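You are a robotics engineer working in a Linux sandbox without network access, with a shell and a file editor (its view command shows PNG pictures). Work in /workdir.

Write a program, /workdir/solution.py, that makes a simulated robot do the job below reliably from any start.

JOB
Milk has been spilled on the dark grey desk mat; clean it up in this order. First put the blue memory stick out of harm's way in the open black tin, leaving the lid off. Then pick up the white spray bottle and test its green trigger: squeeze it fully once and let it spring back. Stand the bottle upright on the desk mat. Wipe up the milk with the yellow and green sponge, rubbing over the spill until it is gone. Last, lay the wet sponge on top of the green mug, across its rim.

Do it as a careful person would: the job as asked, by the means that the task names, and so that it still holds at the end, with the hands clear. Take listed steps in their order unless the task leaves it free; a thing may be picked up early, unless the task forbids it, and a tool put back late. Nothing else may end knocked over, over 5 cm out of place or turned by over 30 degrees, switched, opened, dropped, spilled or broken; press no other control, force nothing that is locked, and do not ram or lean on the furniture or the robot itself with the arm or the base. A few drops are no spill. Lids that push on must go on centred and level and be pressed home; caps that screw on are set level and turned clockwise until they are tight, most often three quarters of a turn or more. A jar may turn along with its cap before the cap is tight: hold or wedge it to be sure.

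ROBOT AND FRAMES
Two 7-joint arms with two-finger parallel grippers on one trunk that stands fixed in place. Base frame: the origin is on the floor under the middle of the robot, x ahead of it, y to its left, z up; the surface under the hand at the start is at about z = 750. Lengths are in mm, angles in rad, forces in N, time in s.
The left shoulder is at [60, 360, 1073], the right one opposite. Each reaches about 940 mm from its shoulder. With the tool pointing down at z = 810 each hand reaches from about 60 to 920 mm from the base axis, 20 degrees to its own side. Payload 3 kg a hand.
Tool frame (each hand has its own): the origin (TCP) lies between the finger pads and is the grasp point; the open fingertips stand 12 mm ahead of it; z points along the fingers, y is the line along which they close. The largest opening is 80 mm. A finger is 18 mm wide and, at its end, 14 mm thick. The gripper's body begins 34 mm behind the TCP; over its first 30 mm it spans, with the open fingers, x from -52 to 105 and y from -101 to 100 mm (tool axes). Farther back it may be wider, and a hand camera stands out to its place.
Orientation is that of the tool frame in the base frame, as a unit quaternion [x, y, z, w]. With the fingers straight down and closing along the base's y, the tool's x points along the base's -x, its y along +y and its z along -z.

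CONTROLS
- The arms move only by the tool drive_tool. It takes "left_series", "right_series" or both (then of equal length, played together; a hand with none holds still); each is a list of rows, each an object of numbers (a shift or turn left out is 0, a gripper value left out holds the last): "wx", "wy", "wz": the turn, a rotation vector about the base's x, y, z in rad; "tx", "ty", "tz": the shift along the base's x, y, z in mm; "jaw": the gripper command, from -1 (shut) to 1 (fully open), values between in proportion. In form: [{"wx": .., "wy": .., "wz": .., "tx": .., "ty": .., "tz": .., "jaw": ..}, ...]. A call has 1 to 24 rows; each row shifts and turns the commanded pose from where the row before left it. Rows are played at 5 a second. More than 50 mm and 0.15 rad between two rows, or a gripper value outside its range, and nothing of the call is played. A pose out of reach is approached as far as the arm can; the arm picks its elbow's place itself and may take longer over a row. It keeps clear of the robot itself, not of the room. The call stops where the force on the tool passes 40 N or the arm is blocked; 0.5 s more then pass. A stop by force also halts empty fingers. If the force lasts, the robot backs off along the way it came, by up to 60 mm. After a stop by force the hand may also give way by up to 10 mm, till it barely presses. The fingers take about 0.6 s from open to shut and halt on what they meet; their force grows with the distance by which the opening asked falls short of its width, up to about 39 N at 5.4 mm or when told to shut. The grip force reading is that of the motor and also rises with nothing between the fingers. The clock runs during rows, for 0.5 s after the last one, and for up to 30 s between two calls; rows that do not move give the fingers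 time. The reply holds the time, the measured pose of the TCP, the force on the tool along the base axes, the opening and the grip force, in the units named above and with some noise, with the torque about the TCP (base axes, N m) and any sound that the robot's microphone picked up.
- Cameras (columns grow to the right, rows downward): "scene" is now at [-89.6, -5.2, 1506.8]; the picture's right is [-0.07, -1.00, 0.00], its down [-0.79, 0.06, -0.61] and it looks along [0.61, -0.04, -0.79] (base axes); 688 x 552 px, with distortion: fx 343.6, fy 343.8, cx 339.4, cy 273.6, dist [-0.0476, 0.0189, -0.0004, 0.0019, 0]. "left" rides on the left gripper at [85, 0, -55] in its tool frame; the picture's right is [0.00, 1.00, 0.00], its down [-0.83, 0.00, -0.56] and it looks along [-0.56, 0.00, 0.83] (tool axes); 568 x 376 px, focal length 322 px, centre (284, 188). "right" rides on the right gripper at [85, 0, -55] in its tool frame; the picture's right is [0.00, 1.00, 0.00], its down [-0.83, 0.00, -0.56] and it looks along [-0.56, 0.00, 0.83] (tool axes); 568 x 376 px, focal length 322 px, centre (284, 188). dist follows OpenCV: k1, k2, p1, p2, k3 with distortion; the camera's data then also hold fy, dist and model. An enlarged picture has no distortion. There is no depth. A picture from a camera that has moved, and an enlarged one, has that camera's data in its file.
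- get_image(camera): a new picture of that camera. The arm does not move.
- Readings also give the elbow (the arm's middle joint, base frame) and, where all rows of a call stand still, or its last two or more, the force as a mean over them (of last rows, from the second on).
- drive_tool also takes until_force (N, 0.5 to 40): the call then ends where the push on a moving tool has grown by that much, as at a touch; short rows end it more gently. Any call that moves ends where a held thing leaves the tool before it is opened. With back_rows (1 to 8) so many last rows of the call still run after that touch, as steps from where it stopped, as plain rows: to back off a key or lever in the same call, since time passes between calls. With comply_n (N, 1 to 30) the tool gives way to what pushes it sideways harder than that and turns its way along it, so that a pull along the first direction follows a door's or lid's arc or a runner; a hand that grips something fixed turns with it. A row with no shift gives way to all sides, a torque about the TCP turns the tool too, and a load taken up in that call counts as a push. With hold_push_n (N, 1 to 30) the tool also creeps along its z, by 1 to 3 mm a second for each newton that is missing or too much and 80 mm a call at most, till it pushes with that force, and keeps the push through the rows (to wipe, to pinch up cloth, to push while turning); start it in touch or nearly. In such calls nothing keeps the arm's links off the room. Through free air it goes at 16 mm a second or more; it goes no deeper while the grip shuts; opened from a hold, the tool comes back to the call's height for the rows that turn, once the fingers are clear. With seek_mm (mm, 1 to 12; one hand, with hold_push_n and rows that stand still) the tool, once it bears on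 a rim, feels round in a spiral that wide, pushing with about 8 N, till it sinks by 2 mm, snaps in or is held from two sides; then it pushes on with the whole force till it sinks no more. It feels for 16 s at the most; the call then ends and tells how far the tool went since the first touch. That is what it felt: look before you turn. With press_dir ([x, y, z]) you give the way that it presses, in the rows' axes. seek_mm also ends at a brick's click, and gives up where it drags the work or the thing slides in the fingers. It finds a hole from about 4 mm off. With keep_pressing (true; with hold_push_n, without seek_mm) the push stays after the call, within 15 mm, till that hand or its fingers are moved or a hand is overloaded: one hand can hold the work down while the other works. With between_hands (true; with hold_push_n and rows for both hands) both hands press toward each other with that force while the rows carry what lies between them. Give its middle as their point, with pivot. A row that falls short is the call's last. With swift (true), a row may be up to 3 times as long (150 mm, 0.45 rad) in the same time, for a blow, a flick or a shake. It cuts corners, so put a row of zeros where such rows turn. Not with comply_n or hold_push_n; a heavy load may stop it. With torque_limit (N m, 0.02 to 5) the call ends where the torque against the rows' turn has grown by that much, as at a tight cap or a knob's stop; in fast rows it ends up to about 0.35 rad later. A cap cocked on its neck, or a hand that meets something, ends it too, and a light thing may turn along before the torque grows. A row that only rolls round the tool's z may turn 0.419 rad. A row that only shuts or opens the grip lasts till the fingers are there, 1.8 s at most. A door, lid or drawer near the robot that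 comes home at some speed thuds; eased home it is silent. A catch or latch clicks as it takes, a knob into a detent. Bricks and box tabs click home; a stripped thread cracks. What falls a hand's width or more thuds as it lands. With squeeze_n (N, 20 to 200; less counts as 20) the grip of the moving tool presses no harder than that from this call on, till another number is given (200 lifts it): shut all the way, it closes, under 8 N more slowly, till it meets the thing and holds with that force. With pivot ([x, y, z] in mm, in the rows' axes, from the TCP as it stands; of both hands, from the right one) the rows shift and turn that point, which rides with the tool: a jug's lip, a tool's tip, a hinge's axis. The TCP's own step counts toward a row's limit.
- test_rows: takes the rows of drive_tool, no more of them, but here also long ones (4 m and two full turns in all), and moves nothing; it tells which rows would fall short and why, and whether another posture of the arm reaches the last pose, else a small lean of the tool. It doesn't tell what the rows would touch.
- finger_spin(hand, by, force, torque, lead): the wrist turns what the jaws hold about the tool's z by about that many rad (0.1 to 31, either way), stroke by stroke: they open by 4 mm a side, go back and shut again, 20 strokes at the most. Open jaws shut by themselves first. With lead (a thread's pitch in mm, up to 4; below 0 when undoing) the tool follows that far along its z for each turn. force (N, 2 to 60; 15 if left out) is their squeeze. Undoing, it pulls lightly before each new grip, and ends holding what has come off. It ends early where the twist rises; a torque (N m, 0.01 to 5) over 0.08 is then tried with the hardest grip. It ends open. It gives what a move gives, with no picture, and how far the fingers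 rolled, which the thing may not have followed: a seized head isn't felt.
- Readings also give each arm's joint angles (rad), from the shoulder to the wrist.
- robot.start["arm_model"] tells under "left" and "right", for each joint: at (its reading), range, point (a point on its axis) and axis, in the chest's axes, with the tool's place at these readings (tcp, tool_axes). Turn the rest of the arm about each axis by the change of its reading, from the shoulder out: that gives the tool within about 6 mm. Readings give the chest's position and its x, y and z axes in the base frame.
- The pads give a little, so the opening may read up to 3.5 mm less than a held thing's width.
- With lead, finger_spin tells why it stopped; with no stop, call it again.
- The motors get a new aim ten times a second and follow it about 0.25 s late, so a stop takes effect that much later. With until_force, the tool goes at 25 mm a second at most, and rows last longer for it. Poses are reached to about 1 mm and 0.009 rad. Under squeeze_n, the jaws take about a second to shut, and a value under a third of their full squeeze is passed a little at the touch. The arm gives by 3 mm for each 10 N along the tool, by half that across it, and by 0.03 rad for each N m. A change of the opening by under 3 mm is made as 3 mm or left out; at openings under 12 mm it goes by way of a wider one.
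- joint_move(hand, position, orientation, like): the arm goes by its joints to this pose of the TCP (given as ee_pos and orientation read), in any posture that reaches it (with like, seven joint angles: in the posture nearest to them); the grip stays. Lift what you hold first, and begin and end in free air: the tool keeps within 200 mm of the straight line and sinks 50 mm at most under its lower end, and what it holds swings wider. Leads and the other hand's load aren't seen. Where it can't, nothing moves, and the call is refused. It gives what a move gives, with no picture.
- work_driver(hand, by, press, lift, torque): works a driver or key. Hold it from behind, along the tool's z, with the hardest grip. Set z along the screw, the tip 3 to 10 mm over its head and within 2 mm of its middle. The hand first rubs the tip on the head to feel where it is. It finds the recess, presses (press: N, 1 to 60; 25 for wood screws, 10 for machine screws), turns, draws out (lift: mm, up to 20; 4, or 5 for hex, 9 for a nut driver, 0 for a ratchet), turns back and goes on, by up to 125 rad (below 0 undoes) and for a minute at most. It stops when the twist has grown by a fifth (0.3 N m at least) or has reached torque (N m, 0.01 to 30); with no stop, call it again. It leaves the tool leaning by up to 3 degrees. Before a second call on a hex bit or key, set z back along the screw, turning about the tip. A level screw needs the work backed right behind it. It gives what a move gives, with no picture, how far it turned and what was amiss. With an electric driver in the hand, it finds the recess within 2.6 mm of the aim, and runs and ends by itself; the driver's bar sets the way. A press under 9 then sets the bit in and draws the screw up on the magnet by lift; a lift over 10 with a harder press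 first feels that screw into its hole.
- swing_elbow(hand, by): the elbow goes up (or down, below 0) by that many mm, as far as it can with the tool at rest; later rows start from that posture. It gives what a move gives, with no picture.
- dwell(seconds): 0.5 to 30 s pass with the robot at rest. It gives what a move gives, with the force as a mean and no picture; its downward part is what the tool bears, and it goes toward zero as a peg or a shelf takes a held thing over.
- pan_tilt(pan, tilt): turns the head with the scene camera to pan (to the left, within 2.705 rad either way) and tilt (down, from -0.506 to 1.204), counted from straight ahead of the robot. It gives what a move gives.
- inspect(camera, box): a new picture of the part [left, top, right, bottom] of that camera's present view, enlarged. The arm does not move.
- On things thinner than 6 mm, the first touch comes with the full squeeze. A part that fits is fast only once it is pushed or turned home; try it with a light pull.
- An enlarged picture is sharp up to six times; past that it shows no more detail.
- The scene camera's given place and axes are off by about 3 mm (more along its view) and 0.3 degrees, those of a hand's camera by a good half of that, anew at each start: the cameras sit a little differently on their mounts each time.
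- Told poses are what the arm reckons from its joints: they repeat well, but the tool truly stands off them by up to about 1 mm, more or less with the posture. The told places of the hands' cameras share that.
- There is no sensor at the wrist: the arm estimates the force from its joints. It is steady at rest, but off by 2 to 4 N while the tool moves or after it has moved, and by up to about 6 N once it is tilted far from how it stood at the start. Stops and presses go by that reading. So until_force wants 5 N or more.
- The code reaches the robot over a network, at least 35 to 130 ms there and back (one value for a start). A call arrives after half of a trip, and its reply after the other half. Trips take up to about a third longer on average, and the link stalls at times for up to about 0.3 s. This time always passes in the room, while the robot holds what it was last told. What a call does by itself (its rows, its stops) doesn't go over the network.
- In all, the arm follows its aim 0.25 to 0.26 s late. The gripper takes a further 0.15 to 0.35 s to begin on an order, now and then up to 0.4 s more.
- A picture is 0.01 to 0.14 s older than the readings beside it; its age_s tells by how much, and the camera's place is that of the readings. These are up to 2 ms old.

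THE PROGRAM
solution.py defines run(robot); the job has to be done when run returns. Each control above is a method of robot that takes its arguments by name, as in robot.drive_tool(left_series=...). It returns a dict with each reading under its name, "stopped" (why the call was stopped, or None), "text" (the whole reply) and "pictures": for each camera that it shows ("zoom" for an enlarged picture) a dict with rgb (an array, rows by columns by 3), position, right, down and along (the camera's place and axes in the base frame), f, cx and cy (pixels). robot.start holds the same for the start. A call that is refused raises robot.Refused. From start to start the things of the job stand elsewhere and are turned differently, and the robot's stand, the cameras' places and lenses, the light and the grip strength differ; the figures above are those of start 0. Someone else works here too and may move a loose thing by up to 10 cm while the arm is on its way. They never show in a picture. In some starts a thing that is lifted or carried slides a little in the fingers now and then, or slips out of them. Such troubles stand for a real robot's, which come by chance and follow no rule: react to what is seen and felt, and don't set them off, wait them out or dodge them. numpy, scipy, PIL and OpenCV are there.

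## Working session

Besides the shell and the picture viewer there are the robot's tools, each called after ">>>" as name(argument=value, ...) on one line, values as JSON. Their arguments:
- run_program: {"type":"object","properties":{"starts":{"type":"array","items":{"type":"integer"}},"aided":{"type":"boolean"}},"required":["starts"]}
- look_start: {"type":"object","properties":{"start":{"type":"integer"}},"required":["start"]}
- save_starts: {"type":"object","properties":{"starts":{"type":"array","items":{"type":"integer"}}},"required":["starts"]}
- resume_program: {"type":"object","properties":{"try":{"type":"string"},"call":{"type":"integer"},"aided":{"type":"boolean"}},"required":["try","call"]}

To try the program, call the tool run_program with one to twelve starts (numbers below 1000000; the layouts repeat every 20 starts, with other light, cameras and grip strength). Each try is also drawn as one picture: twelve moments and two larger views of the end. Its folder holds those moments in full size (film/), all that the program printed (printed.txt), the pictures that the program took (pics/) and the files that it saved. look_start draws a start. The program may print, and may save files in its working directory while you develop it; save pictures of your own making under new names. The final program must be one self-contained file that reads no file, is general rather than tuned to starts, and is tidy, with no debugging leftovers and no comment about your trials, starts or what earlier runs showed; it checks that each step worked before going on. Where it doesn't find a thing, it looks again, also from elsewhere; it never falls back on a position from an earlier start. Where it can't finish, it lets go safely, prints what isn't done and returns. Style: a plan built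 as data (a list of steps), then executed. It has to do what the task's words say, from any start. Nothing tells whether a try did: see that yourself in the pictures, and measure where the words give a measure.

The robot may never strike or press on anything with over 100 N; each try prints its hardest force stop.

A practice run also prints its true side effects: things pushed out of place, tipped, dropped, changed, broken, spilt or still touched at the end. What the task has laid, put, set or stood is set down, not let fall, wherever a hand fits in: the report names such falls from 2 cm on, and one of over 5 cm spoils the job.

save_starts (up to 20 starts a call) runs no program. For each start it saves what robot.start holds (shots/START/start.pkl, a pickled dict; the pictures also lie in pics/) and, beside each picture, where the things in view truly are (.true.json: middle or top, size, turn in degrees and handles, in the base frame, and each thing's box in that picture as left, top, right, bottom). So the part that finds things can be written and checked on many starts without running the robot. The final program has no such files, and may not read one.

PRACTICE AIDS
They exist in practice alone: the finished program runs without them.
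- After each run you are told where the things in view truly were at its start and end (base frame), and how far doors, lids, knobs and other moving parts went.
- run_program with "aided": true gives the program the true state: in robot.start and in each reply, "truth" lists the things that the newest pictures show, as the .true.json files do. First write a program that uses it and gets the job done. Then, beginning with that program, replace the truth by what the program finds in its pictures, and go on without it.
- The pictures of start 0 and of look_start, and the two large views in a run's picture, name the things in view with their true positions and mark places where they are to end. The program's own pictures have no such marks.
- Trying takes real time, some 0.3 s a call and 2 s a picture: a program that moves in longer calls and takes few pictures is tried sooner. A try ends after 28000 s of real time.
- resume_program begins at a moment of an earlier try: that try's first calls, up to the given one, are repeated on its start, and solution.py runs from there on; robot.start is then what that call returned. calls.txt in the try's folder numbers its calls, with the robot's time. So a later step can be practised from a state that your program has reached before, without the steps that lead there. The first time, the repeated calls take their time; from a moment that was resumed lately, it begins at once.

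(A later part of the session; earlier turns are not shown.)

View /workdir/viz/a.png

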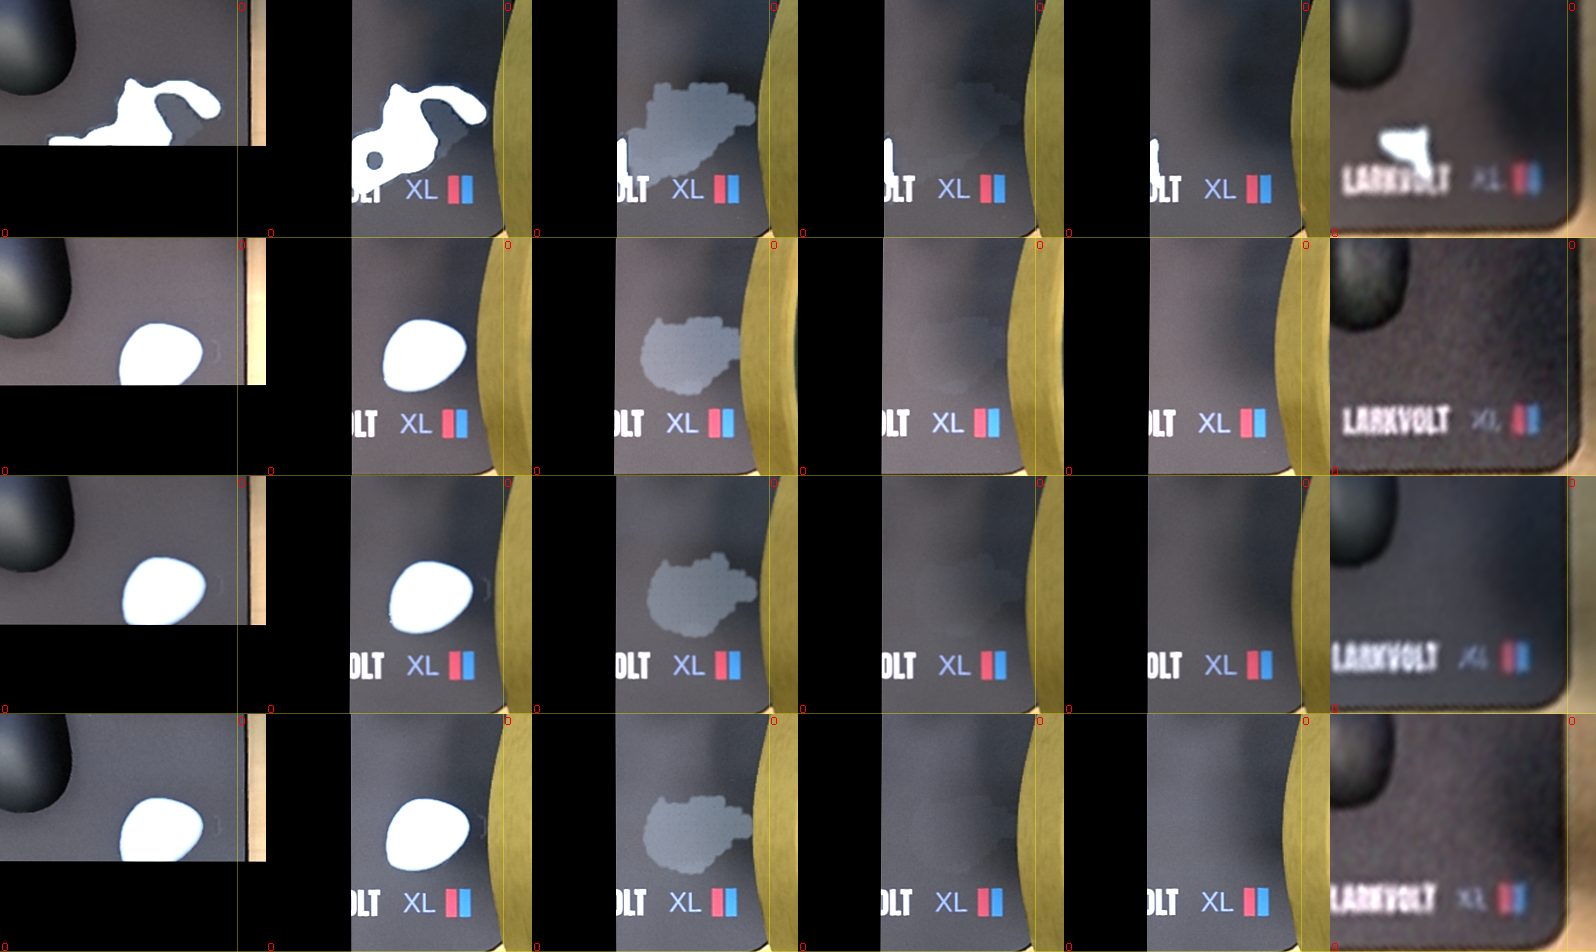

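View /workdir/viz/b.png

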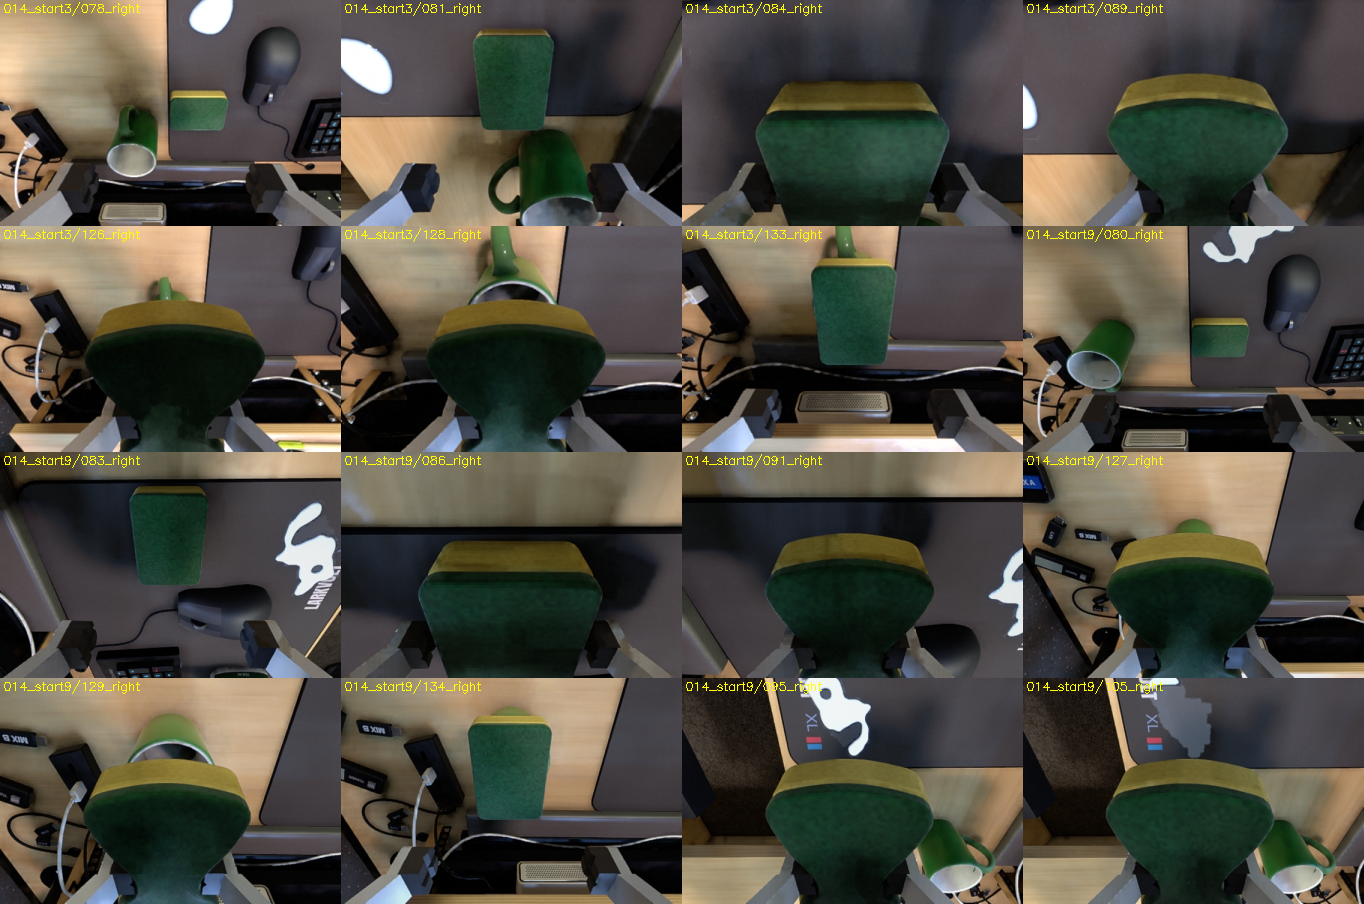

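```bash
cd /workdir && ls -la . src runs | head -120 && cat src/p0_head.py src/p1_arm.py
```

```text
.:
total 136
drwxr-xr-x  9 agent agent  4096 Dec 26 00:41 .
drwxr-xr-x 22 root  root   4096 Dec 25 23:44 ..
drwxr-xr-x  2 agent agent  4096 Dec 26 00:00 __pycache__
-rw-r--r--  1 agent agent  5444 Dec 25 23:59 arm.py
-rw-r--r--  1 agent agent  2613 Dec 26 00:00 dev.py
-rw-r--r--  1 agent agent  1617 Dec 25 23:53 geo.py
-rw-r--r--  1 agent agent  1103 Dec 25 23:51 kin.py
-rwxr-xr-x  1 agent agent   158 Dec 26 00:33 lg.sh
-rw-r--r--  1 agent agent   675 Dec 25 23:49 m.py
-rw-r--r--  1 agent agent   313 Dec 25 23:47 mont.py
drwxr-xr-x  2 agent agent  4096 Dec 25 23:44 pics
drwxr-xr-x 26 agent agent  4096 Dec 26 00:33 runs
-rw-r--r--  1 agent agent   626 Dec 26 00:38 sh.py
drwxr-xr-x 22 agent agent  4096 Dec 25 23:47 shots
-rw-r--r--  1 agent agent 24186 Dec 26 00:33 solution.py
drwxr-xr-x  2 agent agent  4096 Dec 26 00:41 src
drwxr-xr-x  3 agent agent  4096 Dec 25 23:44 start0
-rw-r--r--  1 agent agent  1409 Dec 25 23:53 t1.py
-rw-r--r--  1 agent agent  1025 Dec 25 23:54 t2.py
-rw-r--r--  1 agent agent  1394 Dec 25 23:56 t3.py
-rw-r--r--  1 agent agent  2004 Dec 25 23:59 t4.py
-rw-r--r--  1 agent agent   392 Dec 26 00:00 t5.py
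-rw-r--r--  1 agent agent   306 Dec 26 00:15 t6.py
-rw-r--r--  1 agent agent   510 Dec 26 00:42 t7.py
-rw-r--r--  1 agent agent  1364 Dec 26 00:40 t8.py
-rw-r--r--  1 agent agent  3403 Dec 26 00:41 t9.py
-rw-r--r--  1 agent agent   557 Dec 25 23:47 tab.py
drwxr-xr-x  2 agent agent  4096 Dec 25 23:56 viz

runs:
total 104
drwxr-xr-x 26 agent agent 4096 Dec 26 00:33 .
drwxr-xr-x  9 agent agent 4096 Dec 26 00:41 ..
drwxr-xr-x  3 agent agent 4096 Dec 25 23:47 002_start1
drwxr-xr-x  4 agent agent 4096 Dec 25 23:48 003_start0
drwxr-xr-x  4 agent agent 4096 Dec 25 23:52 004_start0
drwxr-xr-x  4 agent agent 4096 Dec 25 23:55 005_start0
drwxr-xr-x  4 agent agent 4096 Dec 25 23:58 006_start0
drwxr-xr-x  4 agent agent 4096 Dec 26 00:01 007_start0
drwxr-xr-x  4 agent agent 4096 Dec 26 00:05 008_start0
drwxr-xr-x  4 agent agent 4096 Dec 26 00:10 009_start0
drwxr-xr-x  4 agent agent 4096 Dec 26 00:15 010_start0
drwxr-xr-x  4 agent agent 4096 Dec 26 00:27 011_start0
drwxr-xr-x  4 agent agent 4096 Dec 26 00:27 011_start1
drwxr-xr-x  4 agent agent 4096 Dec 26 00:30 012_start14
drwxr-xr-x  4 agent agent 4096 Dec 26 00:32 013_start1
drwxr-xr-x  4 agent agent 4096 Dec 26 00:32 013_start2
drwxr-xr-x  4 agent agent 4096 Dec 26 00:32 013_start3
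drwxr-xr-x  4 agent agent 4096 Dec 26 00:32 013_start4
drwxr-xr-x  4 agent agent 4096 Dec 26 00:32 013_start5
drwxr-xr-x  4 agent agent 4096 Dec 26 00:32 013_start6
drwxr-xr-x  4 agent agent 4096 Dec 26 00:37 014_start10
drwxr-xr-x  4 agent agent 4096 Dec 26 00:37 014_start13
drwxr-xr-x  4 agent agent 4096 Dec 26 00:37 014_start3
drwxr-xr-x  4 agent agent 4096 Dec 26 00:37 014_start4
drwxr-xr-x  4 agent agent 4096 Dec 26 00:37 014_start7
drwxr-xr-x  4 agent agent 4096 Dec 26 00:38 014_start9

src:
total 48
drwxr-xr-x 2 agent agent  4096 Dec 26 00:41 .
drwxr-xr-x 9 agent agent  4096 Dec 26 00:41 ..
-rw-r--r-- 1 agent agent 11181 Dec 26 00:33 aided_job.py
-rw-r--r-- 1 agent agent   842 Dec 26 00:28 exp1.py
-rw-r--r-- 1 agent agent  1033 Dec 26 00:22 p0_head.py
-rw-r--r-- 1 agent agent  7390 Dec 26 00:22 p1_arm.py
-rw-r--r-- 1 agent agent  2533 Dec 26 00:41 p2a_models.py
-rw-r--r-- 1 agent agent  4582 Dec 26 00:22 p3_job.py
"""Clean up spilled milk at a desk with a two-armed robot.

The memory stick goes into the tin, the spray bottle is tested and stood on the mat, the milk is
wiped up and the sponge is laid across the mug. Lengths are in mm, angles in rad, places in the base frame.
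"""
from collections import namedtuple
from itertools import product

import cv2
import numpy as np
from scipy.spatial.transform import Rotation

DESK, MAT = 750.0, 754.0
UP = np.array([0.0, 0.0, 1.0])


class Setback(Exception):
    """A step did not work out and has to be tried again."""


def heading(yaw):
    return np.array([np.cos(yaw), np.sin(yaw), 0.0])


def tool_axes(z, x):
    return np.column_stack([x, np.cross(z, x), z])


def down(yaw, pitch=0.0, roll=0.0):
    """Fingers down with the hand camera on the side of yaw, then leaned about the tool's y and x."""
    return tool_axes(-UP, heading(yaw)) @ Rotation.from_euler("yx", [pitch, roll]).as_matrix()


def wrapped(angle, period=2 * np.pi):
    return (angle + period / 2) % period - period / 2


# ---------------------------------------------------------------- the arms' geometry

SHOULDER = np.array([60.0, -360.0, 1073.0])
MIRROR = np.array([1.0, -1.0, 1.0, 1.0])
LINKS = [(0, 0, 0), (0, 0, -1), (0, 316, 1), (82.5, 0, 1), (-82.5, 384, -1), (0, 0, 1), (88, 0, 1)]
SENSE = np.array([1.0, 1, 1, -1, 1, -1, 1])
ZERO = np.array([0, 0, 0, 0, 0, np.pi, np.pi])
FLANGE_TO_TCP = 207.0
LOW = np.array([-2.862, -1.728, -2.862, 0.105, -2.862, -0.576, -3.648])
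HIGH = np.array([2.862, 1.728, 2.862, 3.037, 2.862, 3.124, 2.077])

# The hull of the right arm as balls (link, x, y, z, radius); link 6 is the tool frame.
HULL = np.array(
    [(2, 0, 0, -80, 60), (2, 82, 52, 0, 60), (2, 82, 15, 0, 60), (2, 35, 30, -30, 58),
     (3, 0, 0, 15, 60), (3, 0, 0, 52, 60), (3, -82, 95, 0, 58), (3, -82, 60, 0, 58), (3, -40, 30, 30, 58),
     (4, 0, 0, -250, 56), (4, 0, 0, -215, 56), (4, 0, 35, -180, 50), (4, 0, 68, -150, 42),
     (4, 0, 85, 0, 50), (4, 0, 45, 0, 50),
     (5, 0, 0, 0, 50), (5, 45, 0, 5, 50), (5, 88, -15, 0, 48), (5, 88, 40, 0, 48),
     (6, 0, 0, -128, 47), (6, 0, -55, -122, 32), (6, 0, 55, -122, 32), (6, 85, 0, -57, 22),
     (6, 55, 0, -85, 18), (6, -36, 0, -52, 18), (6, 0, -88, -46, 14), (6, 0, 88, -46, 14)]
    + [(4, x, y, z, 29) for x in (-14, 14) for y, z in ((92, -118), (98, -85), (100, -50))]
    + [(6, 0, y, z, 31) for y in (-72, -36, 0, 36, 72) for z in (-64, -95)], float)


def link_frames(hand, q):
    """The seven link frames, the last being the tool's, for any array of joint angles."""
    angle = np.asarray(q, float) * SENSE + ZERO
    frame = np.eye(4)
    frame[:3, 3] = SHOULDER
    frames = []
    for i, (a, d, twist) in enumerate(LINKS):
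        c, s, flat = np.cos(angle[..., i]), np.sin(angle[..., i]), 1 - abs(twist)
        step = np.zeros(c.shape + (4, 4))
        step[..., :3, 0] = np.stack([c, s * flat, s * twist], -1)
        step[..., :3, 1] = np.stack([-s, c * flat, c * twist], -1)
        step[..., 2], step[..., 3] = (0, -twist, flat, 0), (a, -d * twist, d * flat, 1)
        frame = frame @ step
        frames.append(frame)
    frame[..., :3, 3] += FLANGE_TO_TCP * frame[..., :3, 2]
    frames = np.stack(frames, -3)
    return frames * np.outer(MIRROR, MIRROR) if hand == "left" else frames


def finger_balls(opening):
    return [(0, side * (opening / 2 + out), z, r) for side in (-1, 1) for out, z, r in ((7, 1, 12), (15, -20, 13))]


def hull_balls(hand, q, extra):
    """Centres and radii of the arm's hull, with extra balls (x, y, z, radius) that ride with the tool."""
    table = np.vstack([HULL] + [np.r_[6, ball] for ball in extra])
    local = np.c_[table[:, 1:4], np.ones(len(table))]
    if hand == "left":
        local[:len(HULL)] *= MIRROR
    frames = link_frames(hand, q)[..., table[:, 0].astype(int), :3, :]
    return np.einsum("...ij,...j->...i", frames, local), table[:, 4]


def block(centre, size, yaw=0.0, rounding=0.0):
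    """An obstacle: an upright box whose upright edges may be rounded."""
    return (*centre, size[0] / 2 - rounding, size[1] / 2 - rounding, size[2] / 2, yaw, rounding)


def gap(centres, radii, blocks):
    """The least distance of any of the balls from any of the blocks; below zero they overlap."""
    least = np.inf
    for x, y, z, half_x, half_y, half_z, yaw, rounding in blocks:
        dx, dy, c, s = centres[..., 0] - x, centres[..., 1] - y, np.cos(yaw), np.sin(yaw)
        a, b = abs(c * dx + s * dy) - half_x, abs(c * dy - s * dx) - half_y
        side = np.hypot(np.maximum(a, 0), np.maximum(b, 0)) + np.minimum(np.maximum(a, b), 0) - rounding
        over = abs(centres[..., 2] - z) - half_z
        distance = np.hypot(np.maximum(side, 0), np.maximum(over, 0)) + np.minimum(np.maximum(side, over), 0)
        least = np.minimum(least, (distance - radii).min(-1))
    return least


def reach(hand, q, pos, rot, rounds=3, frozen=()):
    """Joint angles for a tool pose by the least motion from q, as drive_tool finds them, and whether it is reached."""
    q = np.array(q, float)
    sense = SENSE * (-1 if hand == "left" else 1)
    sense[list(frozen)] = 0
    for left in range(rounds, -1, -1):
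        frames = link_frames(hand, q)
        tool = frames[..., 6, :3, :]
        twist = np.cross(tool[..., :3], np.broadcast_to(rot, tool[..., :3].shape), axis=-2).sum(-1) / 2
        error = np.concatenate([(pos - tool[..., 3]) / 300, twist], -1)
        if left:
            axes = frames[..., :3, 2] * sense[:, None]
            jacobian = np.concatenate([np.cross(axes, tool[..., None, :, 3] - frames[..., :3, 3]) / 300, axes], -1)
            square = np.swapaxes(jacobian, -1, -2) @ jacobian + 1e-4 * np.eye(6)
            step = (jacobian @ np.linalg.solve(square, error[..., None]))[..., 0]
            q += step / np.maximum(1, abs(step).max(-1, keepdims=True) / 0.4)
    there = ((tool[..., :3] * rot).sum((-1, -2)) > 2.9) & (np.linalg.norm(error, axis=-1) < 0.005)
    return q, there & (q > LOW + 0.1).all(-1) & (q < HIGH - 0.1).all(-1)


def postures(hand, pos, rot, swivels):
    """Joint angles for each tool pose, with the upper arm turned to the swivel that goes with it."""
    own = pos * (MIRROR[:3] if hand == "left" else 1) - SHOULDER
    q = np.tile([0, 0.3, 0, 2.0, 0, 0.85, 0], (len(pos), 1))
    q[:, 2] = swivels
    q[:, 0] = np.arctan2(own[:, 1], own[:, 0]) - 0.9 * swivels
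    turn = np.swapaxes(link_frames(hand, q)[:, 6, :3, :3], 1, 2) @ rot
    roll = np.arctan2(turn[:, 1, 0] - turn[:, 0, 1], turn[:, 0, 0] + turn[:, 1, 1])
    q[:, 6] = -roll if hand == "left" else roll
    q, _ = reach(hand, q, pos, rot, 14, frozen=[2])
    middle = (LOW[6] + HIGH[6]) / 2
    q[:, 6] = wrapped(q[:, 6] - middle) + middle
    return reach(hand, q, pos, rot, 0)


def route(start, goal, clearance, scale, toll, margin=35.0):
    """Waypoints from start to goal that keep clear, by refining random detours. None if there is no way.

    scale is a sizeable step in each coordinate; toll rates points that are clear but unwelcome."""
    def rate(vias, samples):
        knots = np.concatenate([np.tile(start, (len(vias), 1, 1)), vias, np.tile(goal, (len(vias), 1, 1))], 1)
        share = np.linspace(0, 1, samples)[:, None]
        path = (knots[:, :-1, None] * (1 - share) + knots[:, 1:, None] * share).reshape(len(vias), -1, len(start))
        room = clearance(path)
        length = np.linalg.norm(np.diff(knots, axis=1) / scale, axis=-1).sum(1)
        crowding = np.maximum(0, margin - room) ** 2 / 100 + np.maximum(0, needed + 2 - room) * 3
        return length + (crowding + toll(path)).mean(1), room.min(1)

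    needed = min(0.6 * margin, clearance(start) - 5, clearance(goal) - 5)
    straight = start + np.outer([1 / 3, 2 / 3], goal - start)
    if rate(straight[None], 20)[1][0] >= min(margin, clearance(start) - 2, clearance(goal) - 2):
        return [goal]
    random = np.random.default_rng(0)
    for boldness in (0.5, 1.0, 1.5, 2.0):
        best, spread = straight[None], boldness * np.array([scale, scale])
        for _ in range(14):
            tried = np.concatenate([best, best[random.integers(len(best), size=90)]
                                    + spread * random.normal(size=(90, *straight.shape))])
            best, spread = tried[np.argsort(rate(tried, 10)[0])[:8]], spread * 0.8
        safe = rate(best, 40)[1] >= needed
        if safe.any():
            return [*best[safe.argmax()], goal]
    return None
```

```bash
cd /workdir && cat src/p2a_models.py src/p3_job.py
```

```text
# ---------------------------------------------------------------- what the things look like

def brick(x, y, z):
    return np.array(list(product(x, y, z)), float)


def ring(z, half_x, half_y=None, power=1.0, corners=16):
    """A level outline: an ellipse, or with a power under one a rounded rectangle."""
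    angle = np.linspace(0, 2 * np.pi, corners, endpoint=False)
    c, s = np.cos(angle), np.sin(angle)
    return np.c_[half_x * np.sign(c) * abs(c) ** power, (half_y or half_x) * np.sign(s) * abs(s) ** power, 0 * c + z]


def slab(profile, half_y):
    return np.array([(x, y, z) for x, z in profile for y in (-half_y, half_y)], float)


def rounded(z, half_x, half_y, radius):
    angle = np.radians([a + b for a in (0, 90, 180, 270) for b in (1, 30, 60, 89)])
    c, s = np.cos(angle), np.sin(angle)
    return np.c_[np.sign(c) * (half_x - radius) + radius * c, np.sign(s) * (half_y - radius) + radius * s, 0 * c + z]


# Each shape is a list of convex parts (colour, corner points), with its origin in the middle of its foot.
FLAT_STICK = [("blue", brick((-22, 22), (-9, 9), (0, 8)))]
EDGE_STICK = [("blue", brick((-22, 22), (-4, 4), (0, 18)))]
TIN = [("black", np.r_[rounded(0, 45, 27.5, 11), rounded(17, 47, 29.5, 12)])]
BOTTLE = [("label", np.r_[ring(4, 52, 28, 0.75), ring(95, 53, 29, 0.75)]),
          ("white", np.r_[ring(95, 53, 29, 0.75), ring(118, 50, 27, 0.8), ring(180, 14)]),
          ("white", np.r_[ring(180, 14), ring(209, 14)]),
          ("green", np.r_[ring(209, 17), ring(228, 17)]),
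          ("green", np.r_[ring(228, 11), ring(238, 11)]),
          ("white", slab([(-39, 230), (-35, 228), (-18, 239), (-18, 266), (-27, 265), (-33, 257)], 11.5)),
          ("white", slab([(-18, 239), (0, 239), (44, 248), (44, 267), (41, 270), (-18, 266)], 11.5)),
          ("green", brick((44, 56.5), (-7.7, 7.7), (253, 267.5)))]
TRIGGER = [("green", slab([(31, 245), (40, 247), (46, 221), (39, 219)], 7)),
           ("green", slab([(39, 219), (46, 221), (44, 201), (38, 201)], 7))]
MUG = [("green", np.r_[ring(2, 37), ring(95, 39)]), ("white", ring(95, 36))]
HANDLE = [("green", slab(profile, 6)) for profile in ([(38, 73), (38, 82), (68, 78), (62, 71)],
                                                       [(68, 78), (62, 71), (64, 42), (77, 55), (70, 34)],
                                                       [(64, 42), (70, 34), (38, 20), (38, 29)])]
FLAT_SPONGE = [("sponge", np.r_[rounded(0, 45, 30, 6), rounded(32, 45, 30, 6)])]
EDGE_SPONGE = [("sponge", brick((-45, 45), (-16, 16), (0, 60)))]


# ---------------------------------------------------------------- moving

class Arm:
    """One arm: its readings and its moves."""

    def __init__(self, job, hand):
        self.job, self.hand = job, hand
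        self.load = []

    def reading(self, name):
        return self.job.reading[f"{self.hand}_{name}"]

    pos = property(lambda self: np.array(self.reading("ee_pos")))
    rot = property(lambda self: Rotation.from_quat(self.reading("orientation")).as_matrix())
    q = property(lambda self: np.array(self.reading("joint angles")))
    width = property(lambda self: self.reading("gripper_width"))
    grip = property(lambda self: self.reading("grasp_force"))

    def drive(self, rows, **options):
        """Play rows; returns why the robot stopped, or None."""
        for first in range(0, len(rows), 24):
            series = [{key: float(value) for key, value in row.items()} for row in rows[first:first + 24]]
            stopped = self.job.call("drive_tool", **{f"{self.hand}_series": series}, **options)["stopped"]
            if stopped:
                return stopped
        return None

    def line(self, pos, rot=None, step=25.0, **options):
        """Go straight to a pose; returns why the robot stopped, or None."""
        shift = pos - self.pos
        turn = np.zeros(3) if rot is None else Rotation.from_matrix(rot @ self.rot.T).as_rotvec()
        count = int(np.ceil(max(1, np.linalg.norm(shift) / step, np.linalg.norm(turn) / 0.1)))
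        row = dict(zip(("tx", "ty", "tz", "wx", "wy", "wz"), np.r_[shift, turn] / count))
        return self.drive([row] * count, **options)

    def glide(self, pos, rot=None, step=25.0):
        """Go straight to a pose through free air."""
        for _ in range(4):
            stopped = self.line(pos, rot, step)
            if not stopped or "left the tool" not in stopped or self.grip < 3:
                break
        if stopped:
            raise Setback(f"the {self.hand} arm was stopped: {stopped}")

    def jaws(self, opening, **options):
        self.drive([{"jaw": opening / 40 - 1}, {}, {}], **options)

    def clearance(self, q, blocks, opening=None):
        extra = finger_balls(self.width if opening is None else opening) + self.load
        return gap(*hull_balls(self.hand, q, extra), blocks)

    def choose(self, poses, blocks, opening, rise, tolls=0.0, enough=35.0):
        """The best of some poses (pos, rot), to be reached straight down from rise above.

        Returns its number and the joint angles at the top."""
        swivels = np.linspace(-1.2, 1.2, 9)
        number = np.repeat(np.arange(len(poses)), len(swivels))
        pos, rot = (np.array(part)[number] for part in zip(*poses))
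        q, fine = postures(self.hand, pos, rot, np.tile(swivels, len(poses)))
        room = self.clearance(q, blocks, opening)
        for height in np.linspace(0, rise, int(rise // 30) + 2)[1:]:
            q, there = reach(self.hand, q, pos + height * UP, rot, 2)
            fine, room = fine & there, np.minimum(room, self.clearance(q, blocks, opening))
        merit = np.minimum(room, enough) - np.broadcast_to(tolls, len(poses))[number]
        merit -= 2 * abs(q[:, 2]) + abs(q - self.q).max(1)
        best = np.where(fine, merit, -np.inf).argmax()
        note("choose", number[best], room[best], q[best])
        if not fine[best] or room[best] < 2:
            raise Setback("there is no room for the hand")
        return number[best], q[best]

    def travel(self, goal):
        """Go by the joints to a posture, round everything that is known."""
        blocks = self.job.blocks() + [block((600, 0, DESK - 50), (2000, 3000, 100))]

        def toll(q):
            return 100 * np.maximum(0, np.maximum(LOW + 0.1 - q, q - HIGH + 0.1)).sum(-1)

        way = route(self.q, goal, lambda q: self.clearance(q, blocks), np.array([0.4] * 6 + [0.8]), toll)
        if way is None:
            raise Setback(f"there is no free way for the {self.hand} arm")
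        note("travel", len(way))
        for q in way:
            tool = link_frames(self.hand, q)[6]
            stopped = self.job.call("joint_move", hand=self.hand, position=tool[:3, 3].tolist(), like=q.tolist(),
                                    orientation=Rotation.from_matrix(tool[:3, :3]).as_quat().tolist())["stopped"]
            if stopped:
                raise Setback(f"the {self.hand} arm was stopped: {stopped}")

    def go(self, pos, rot):
        """Go to a pose in free air, in whatever posture suits it."""
        self.travel(self.choose([(pos, rot)], self.job.blocks(), self.width, 0)[1])
```

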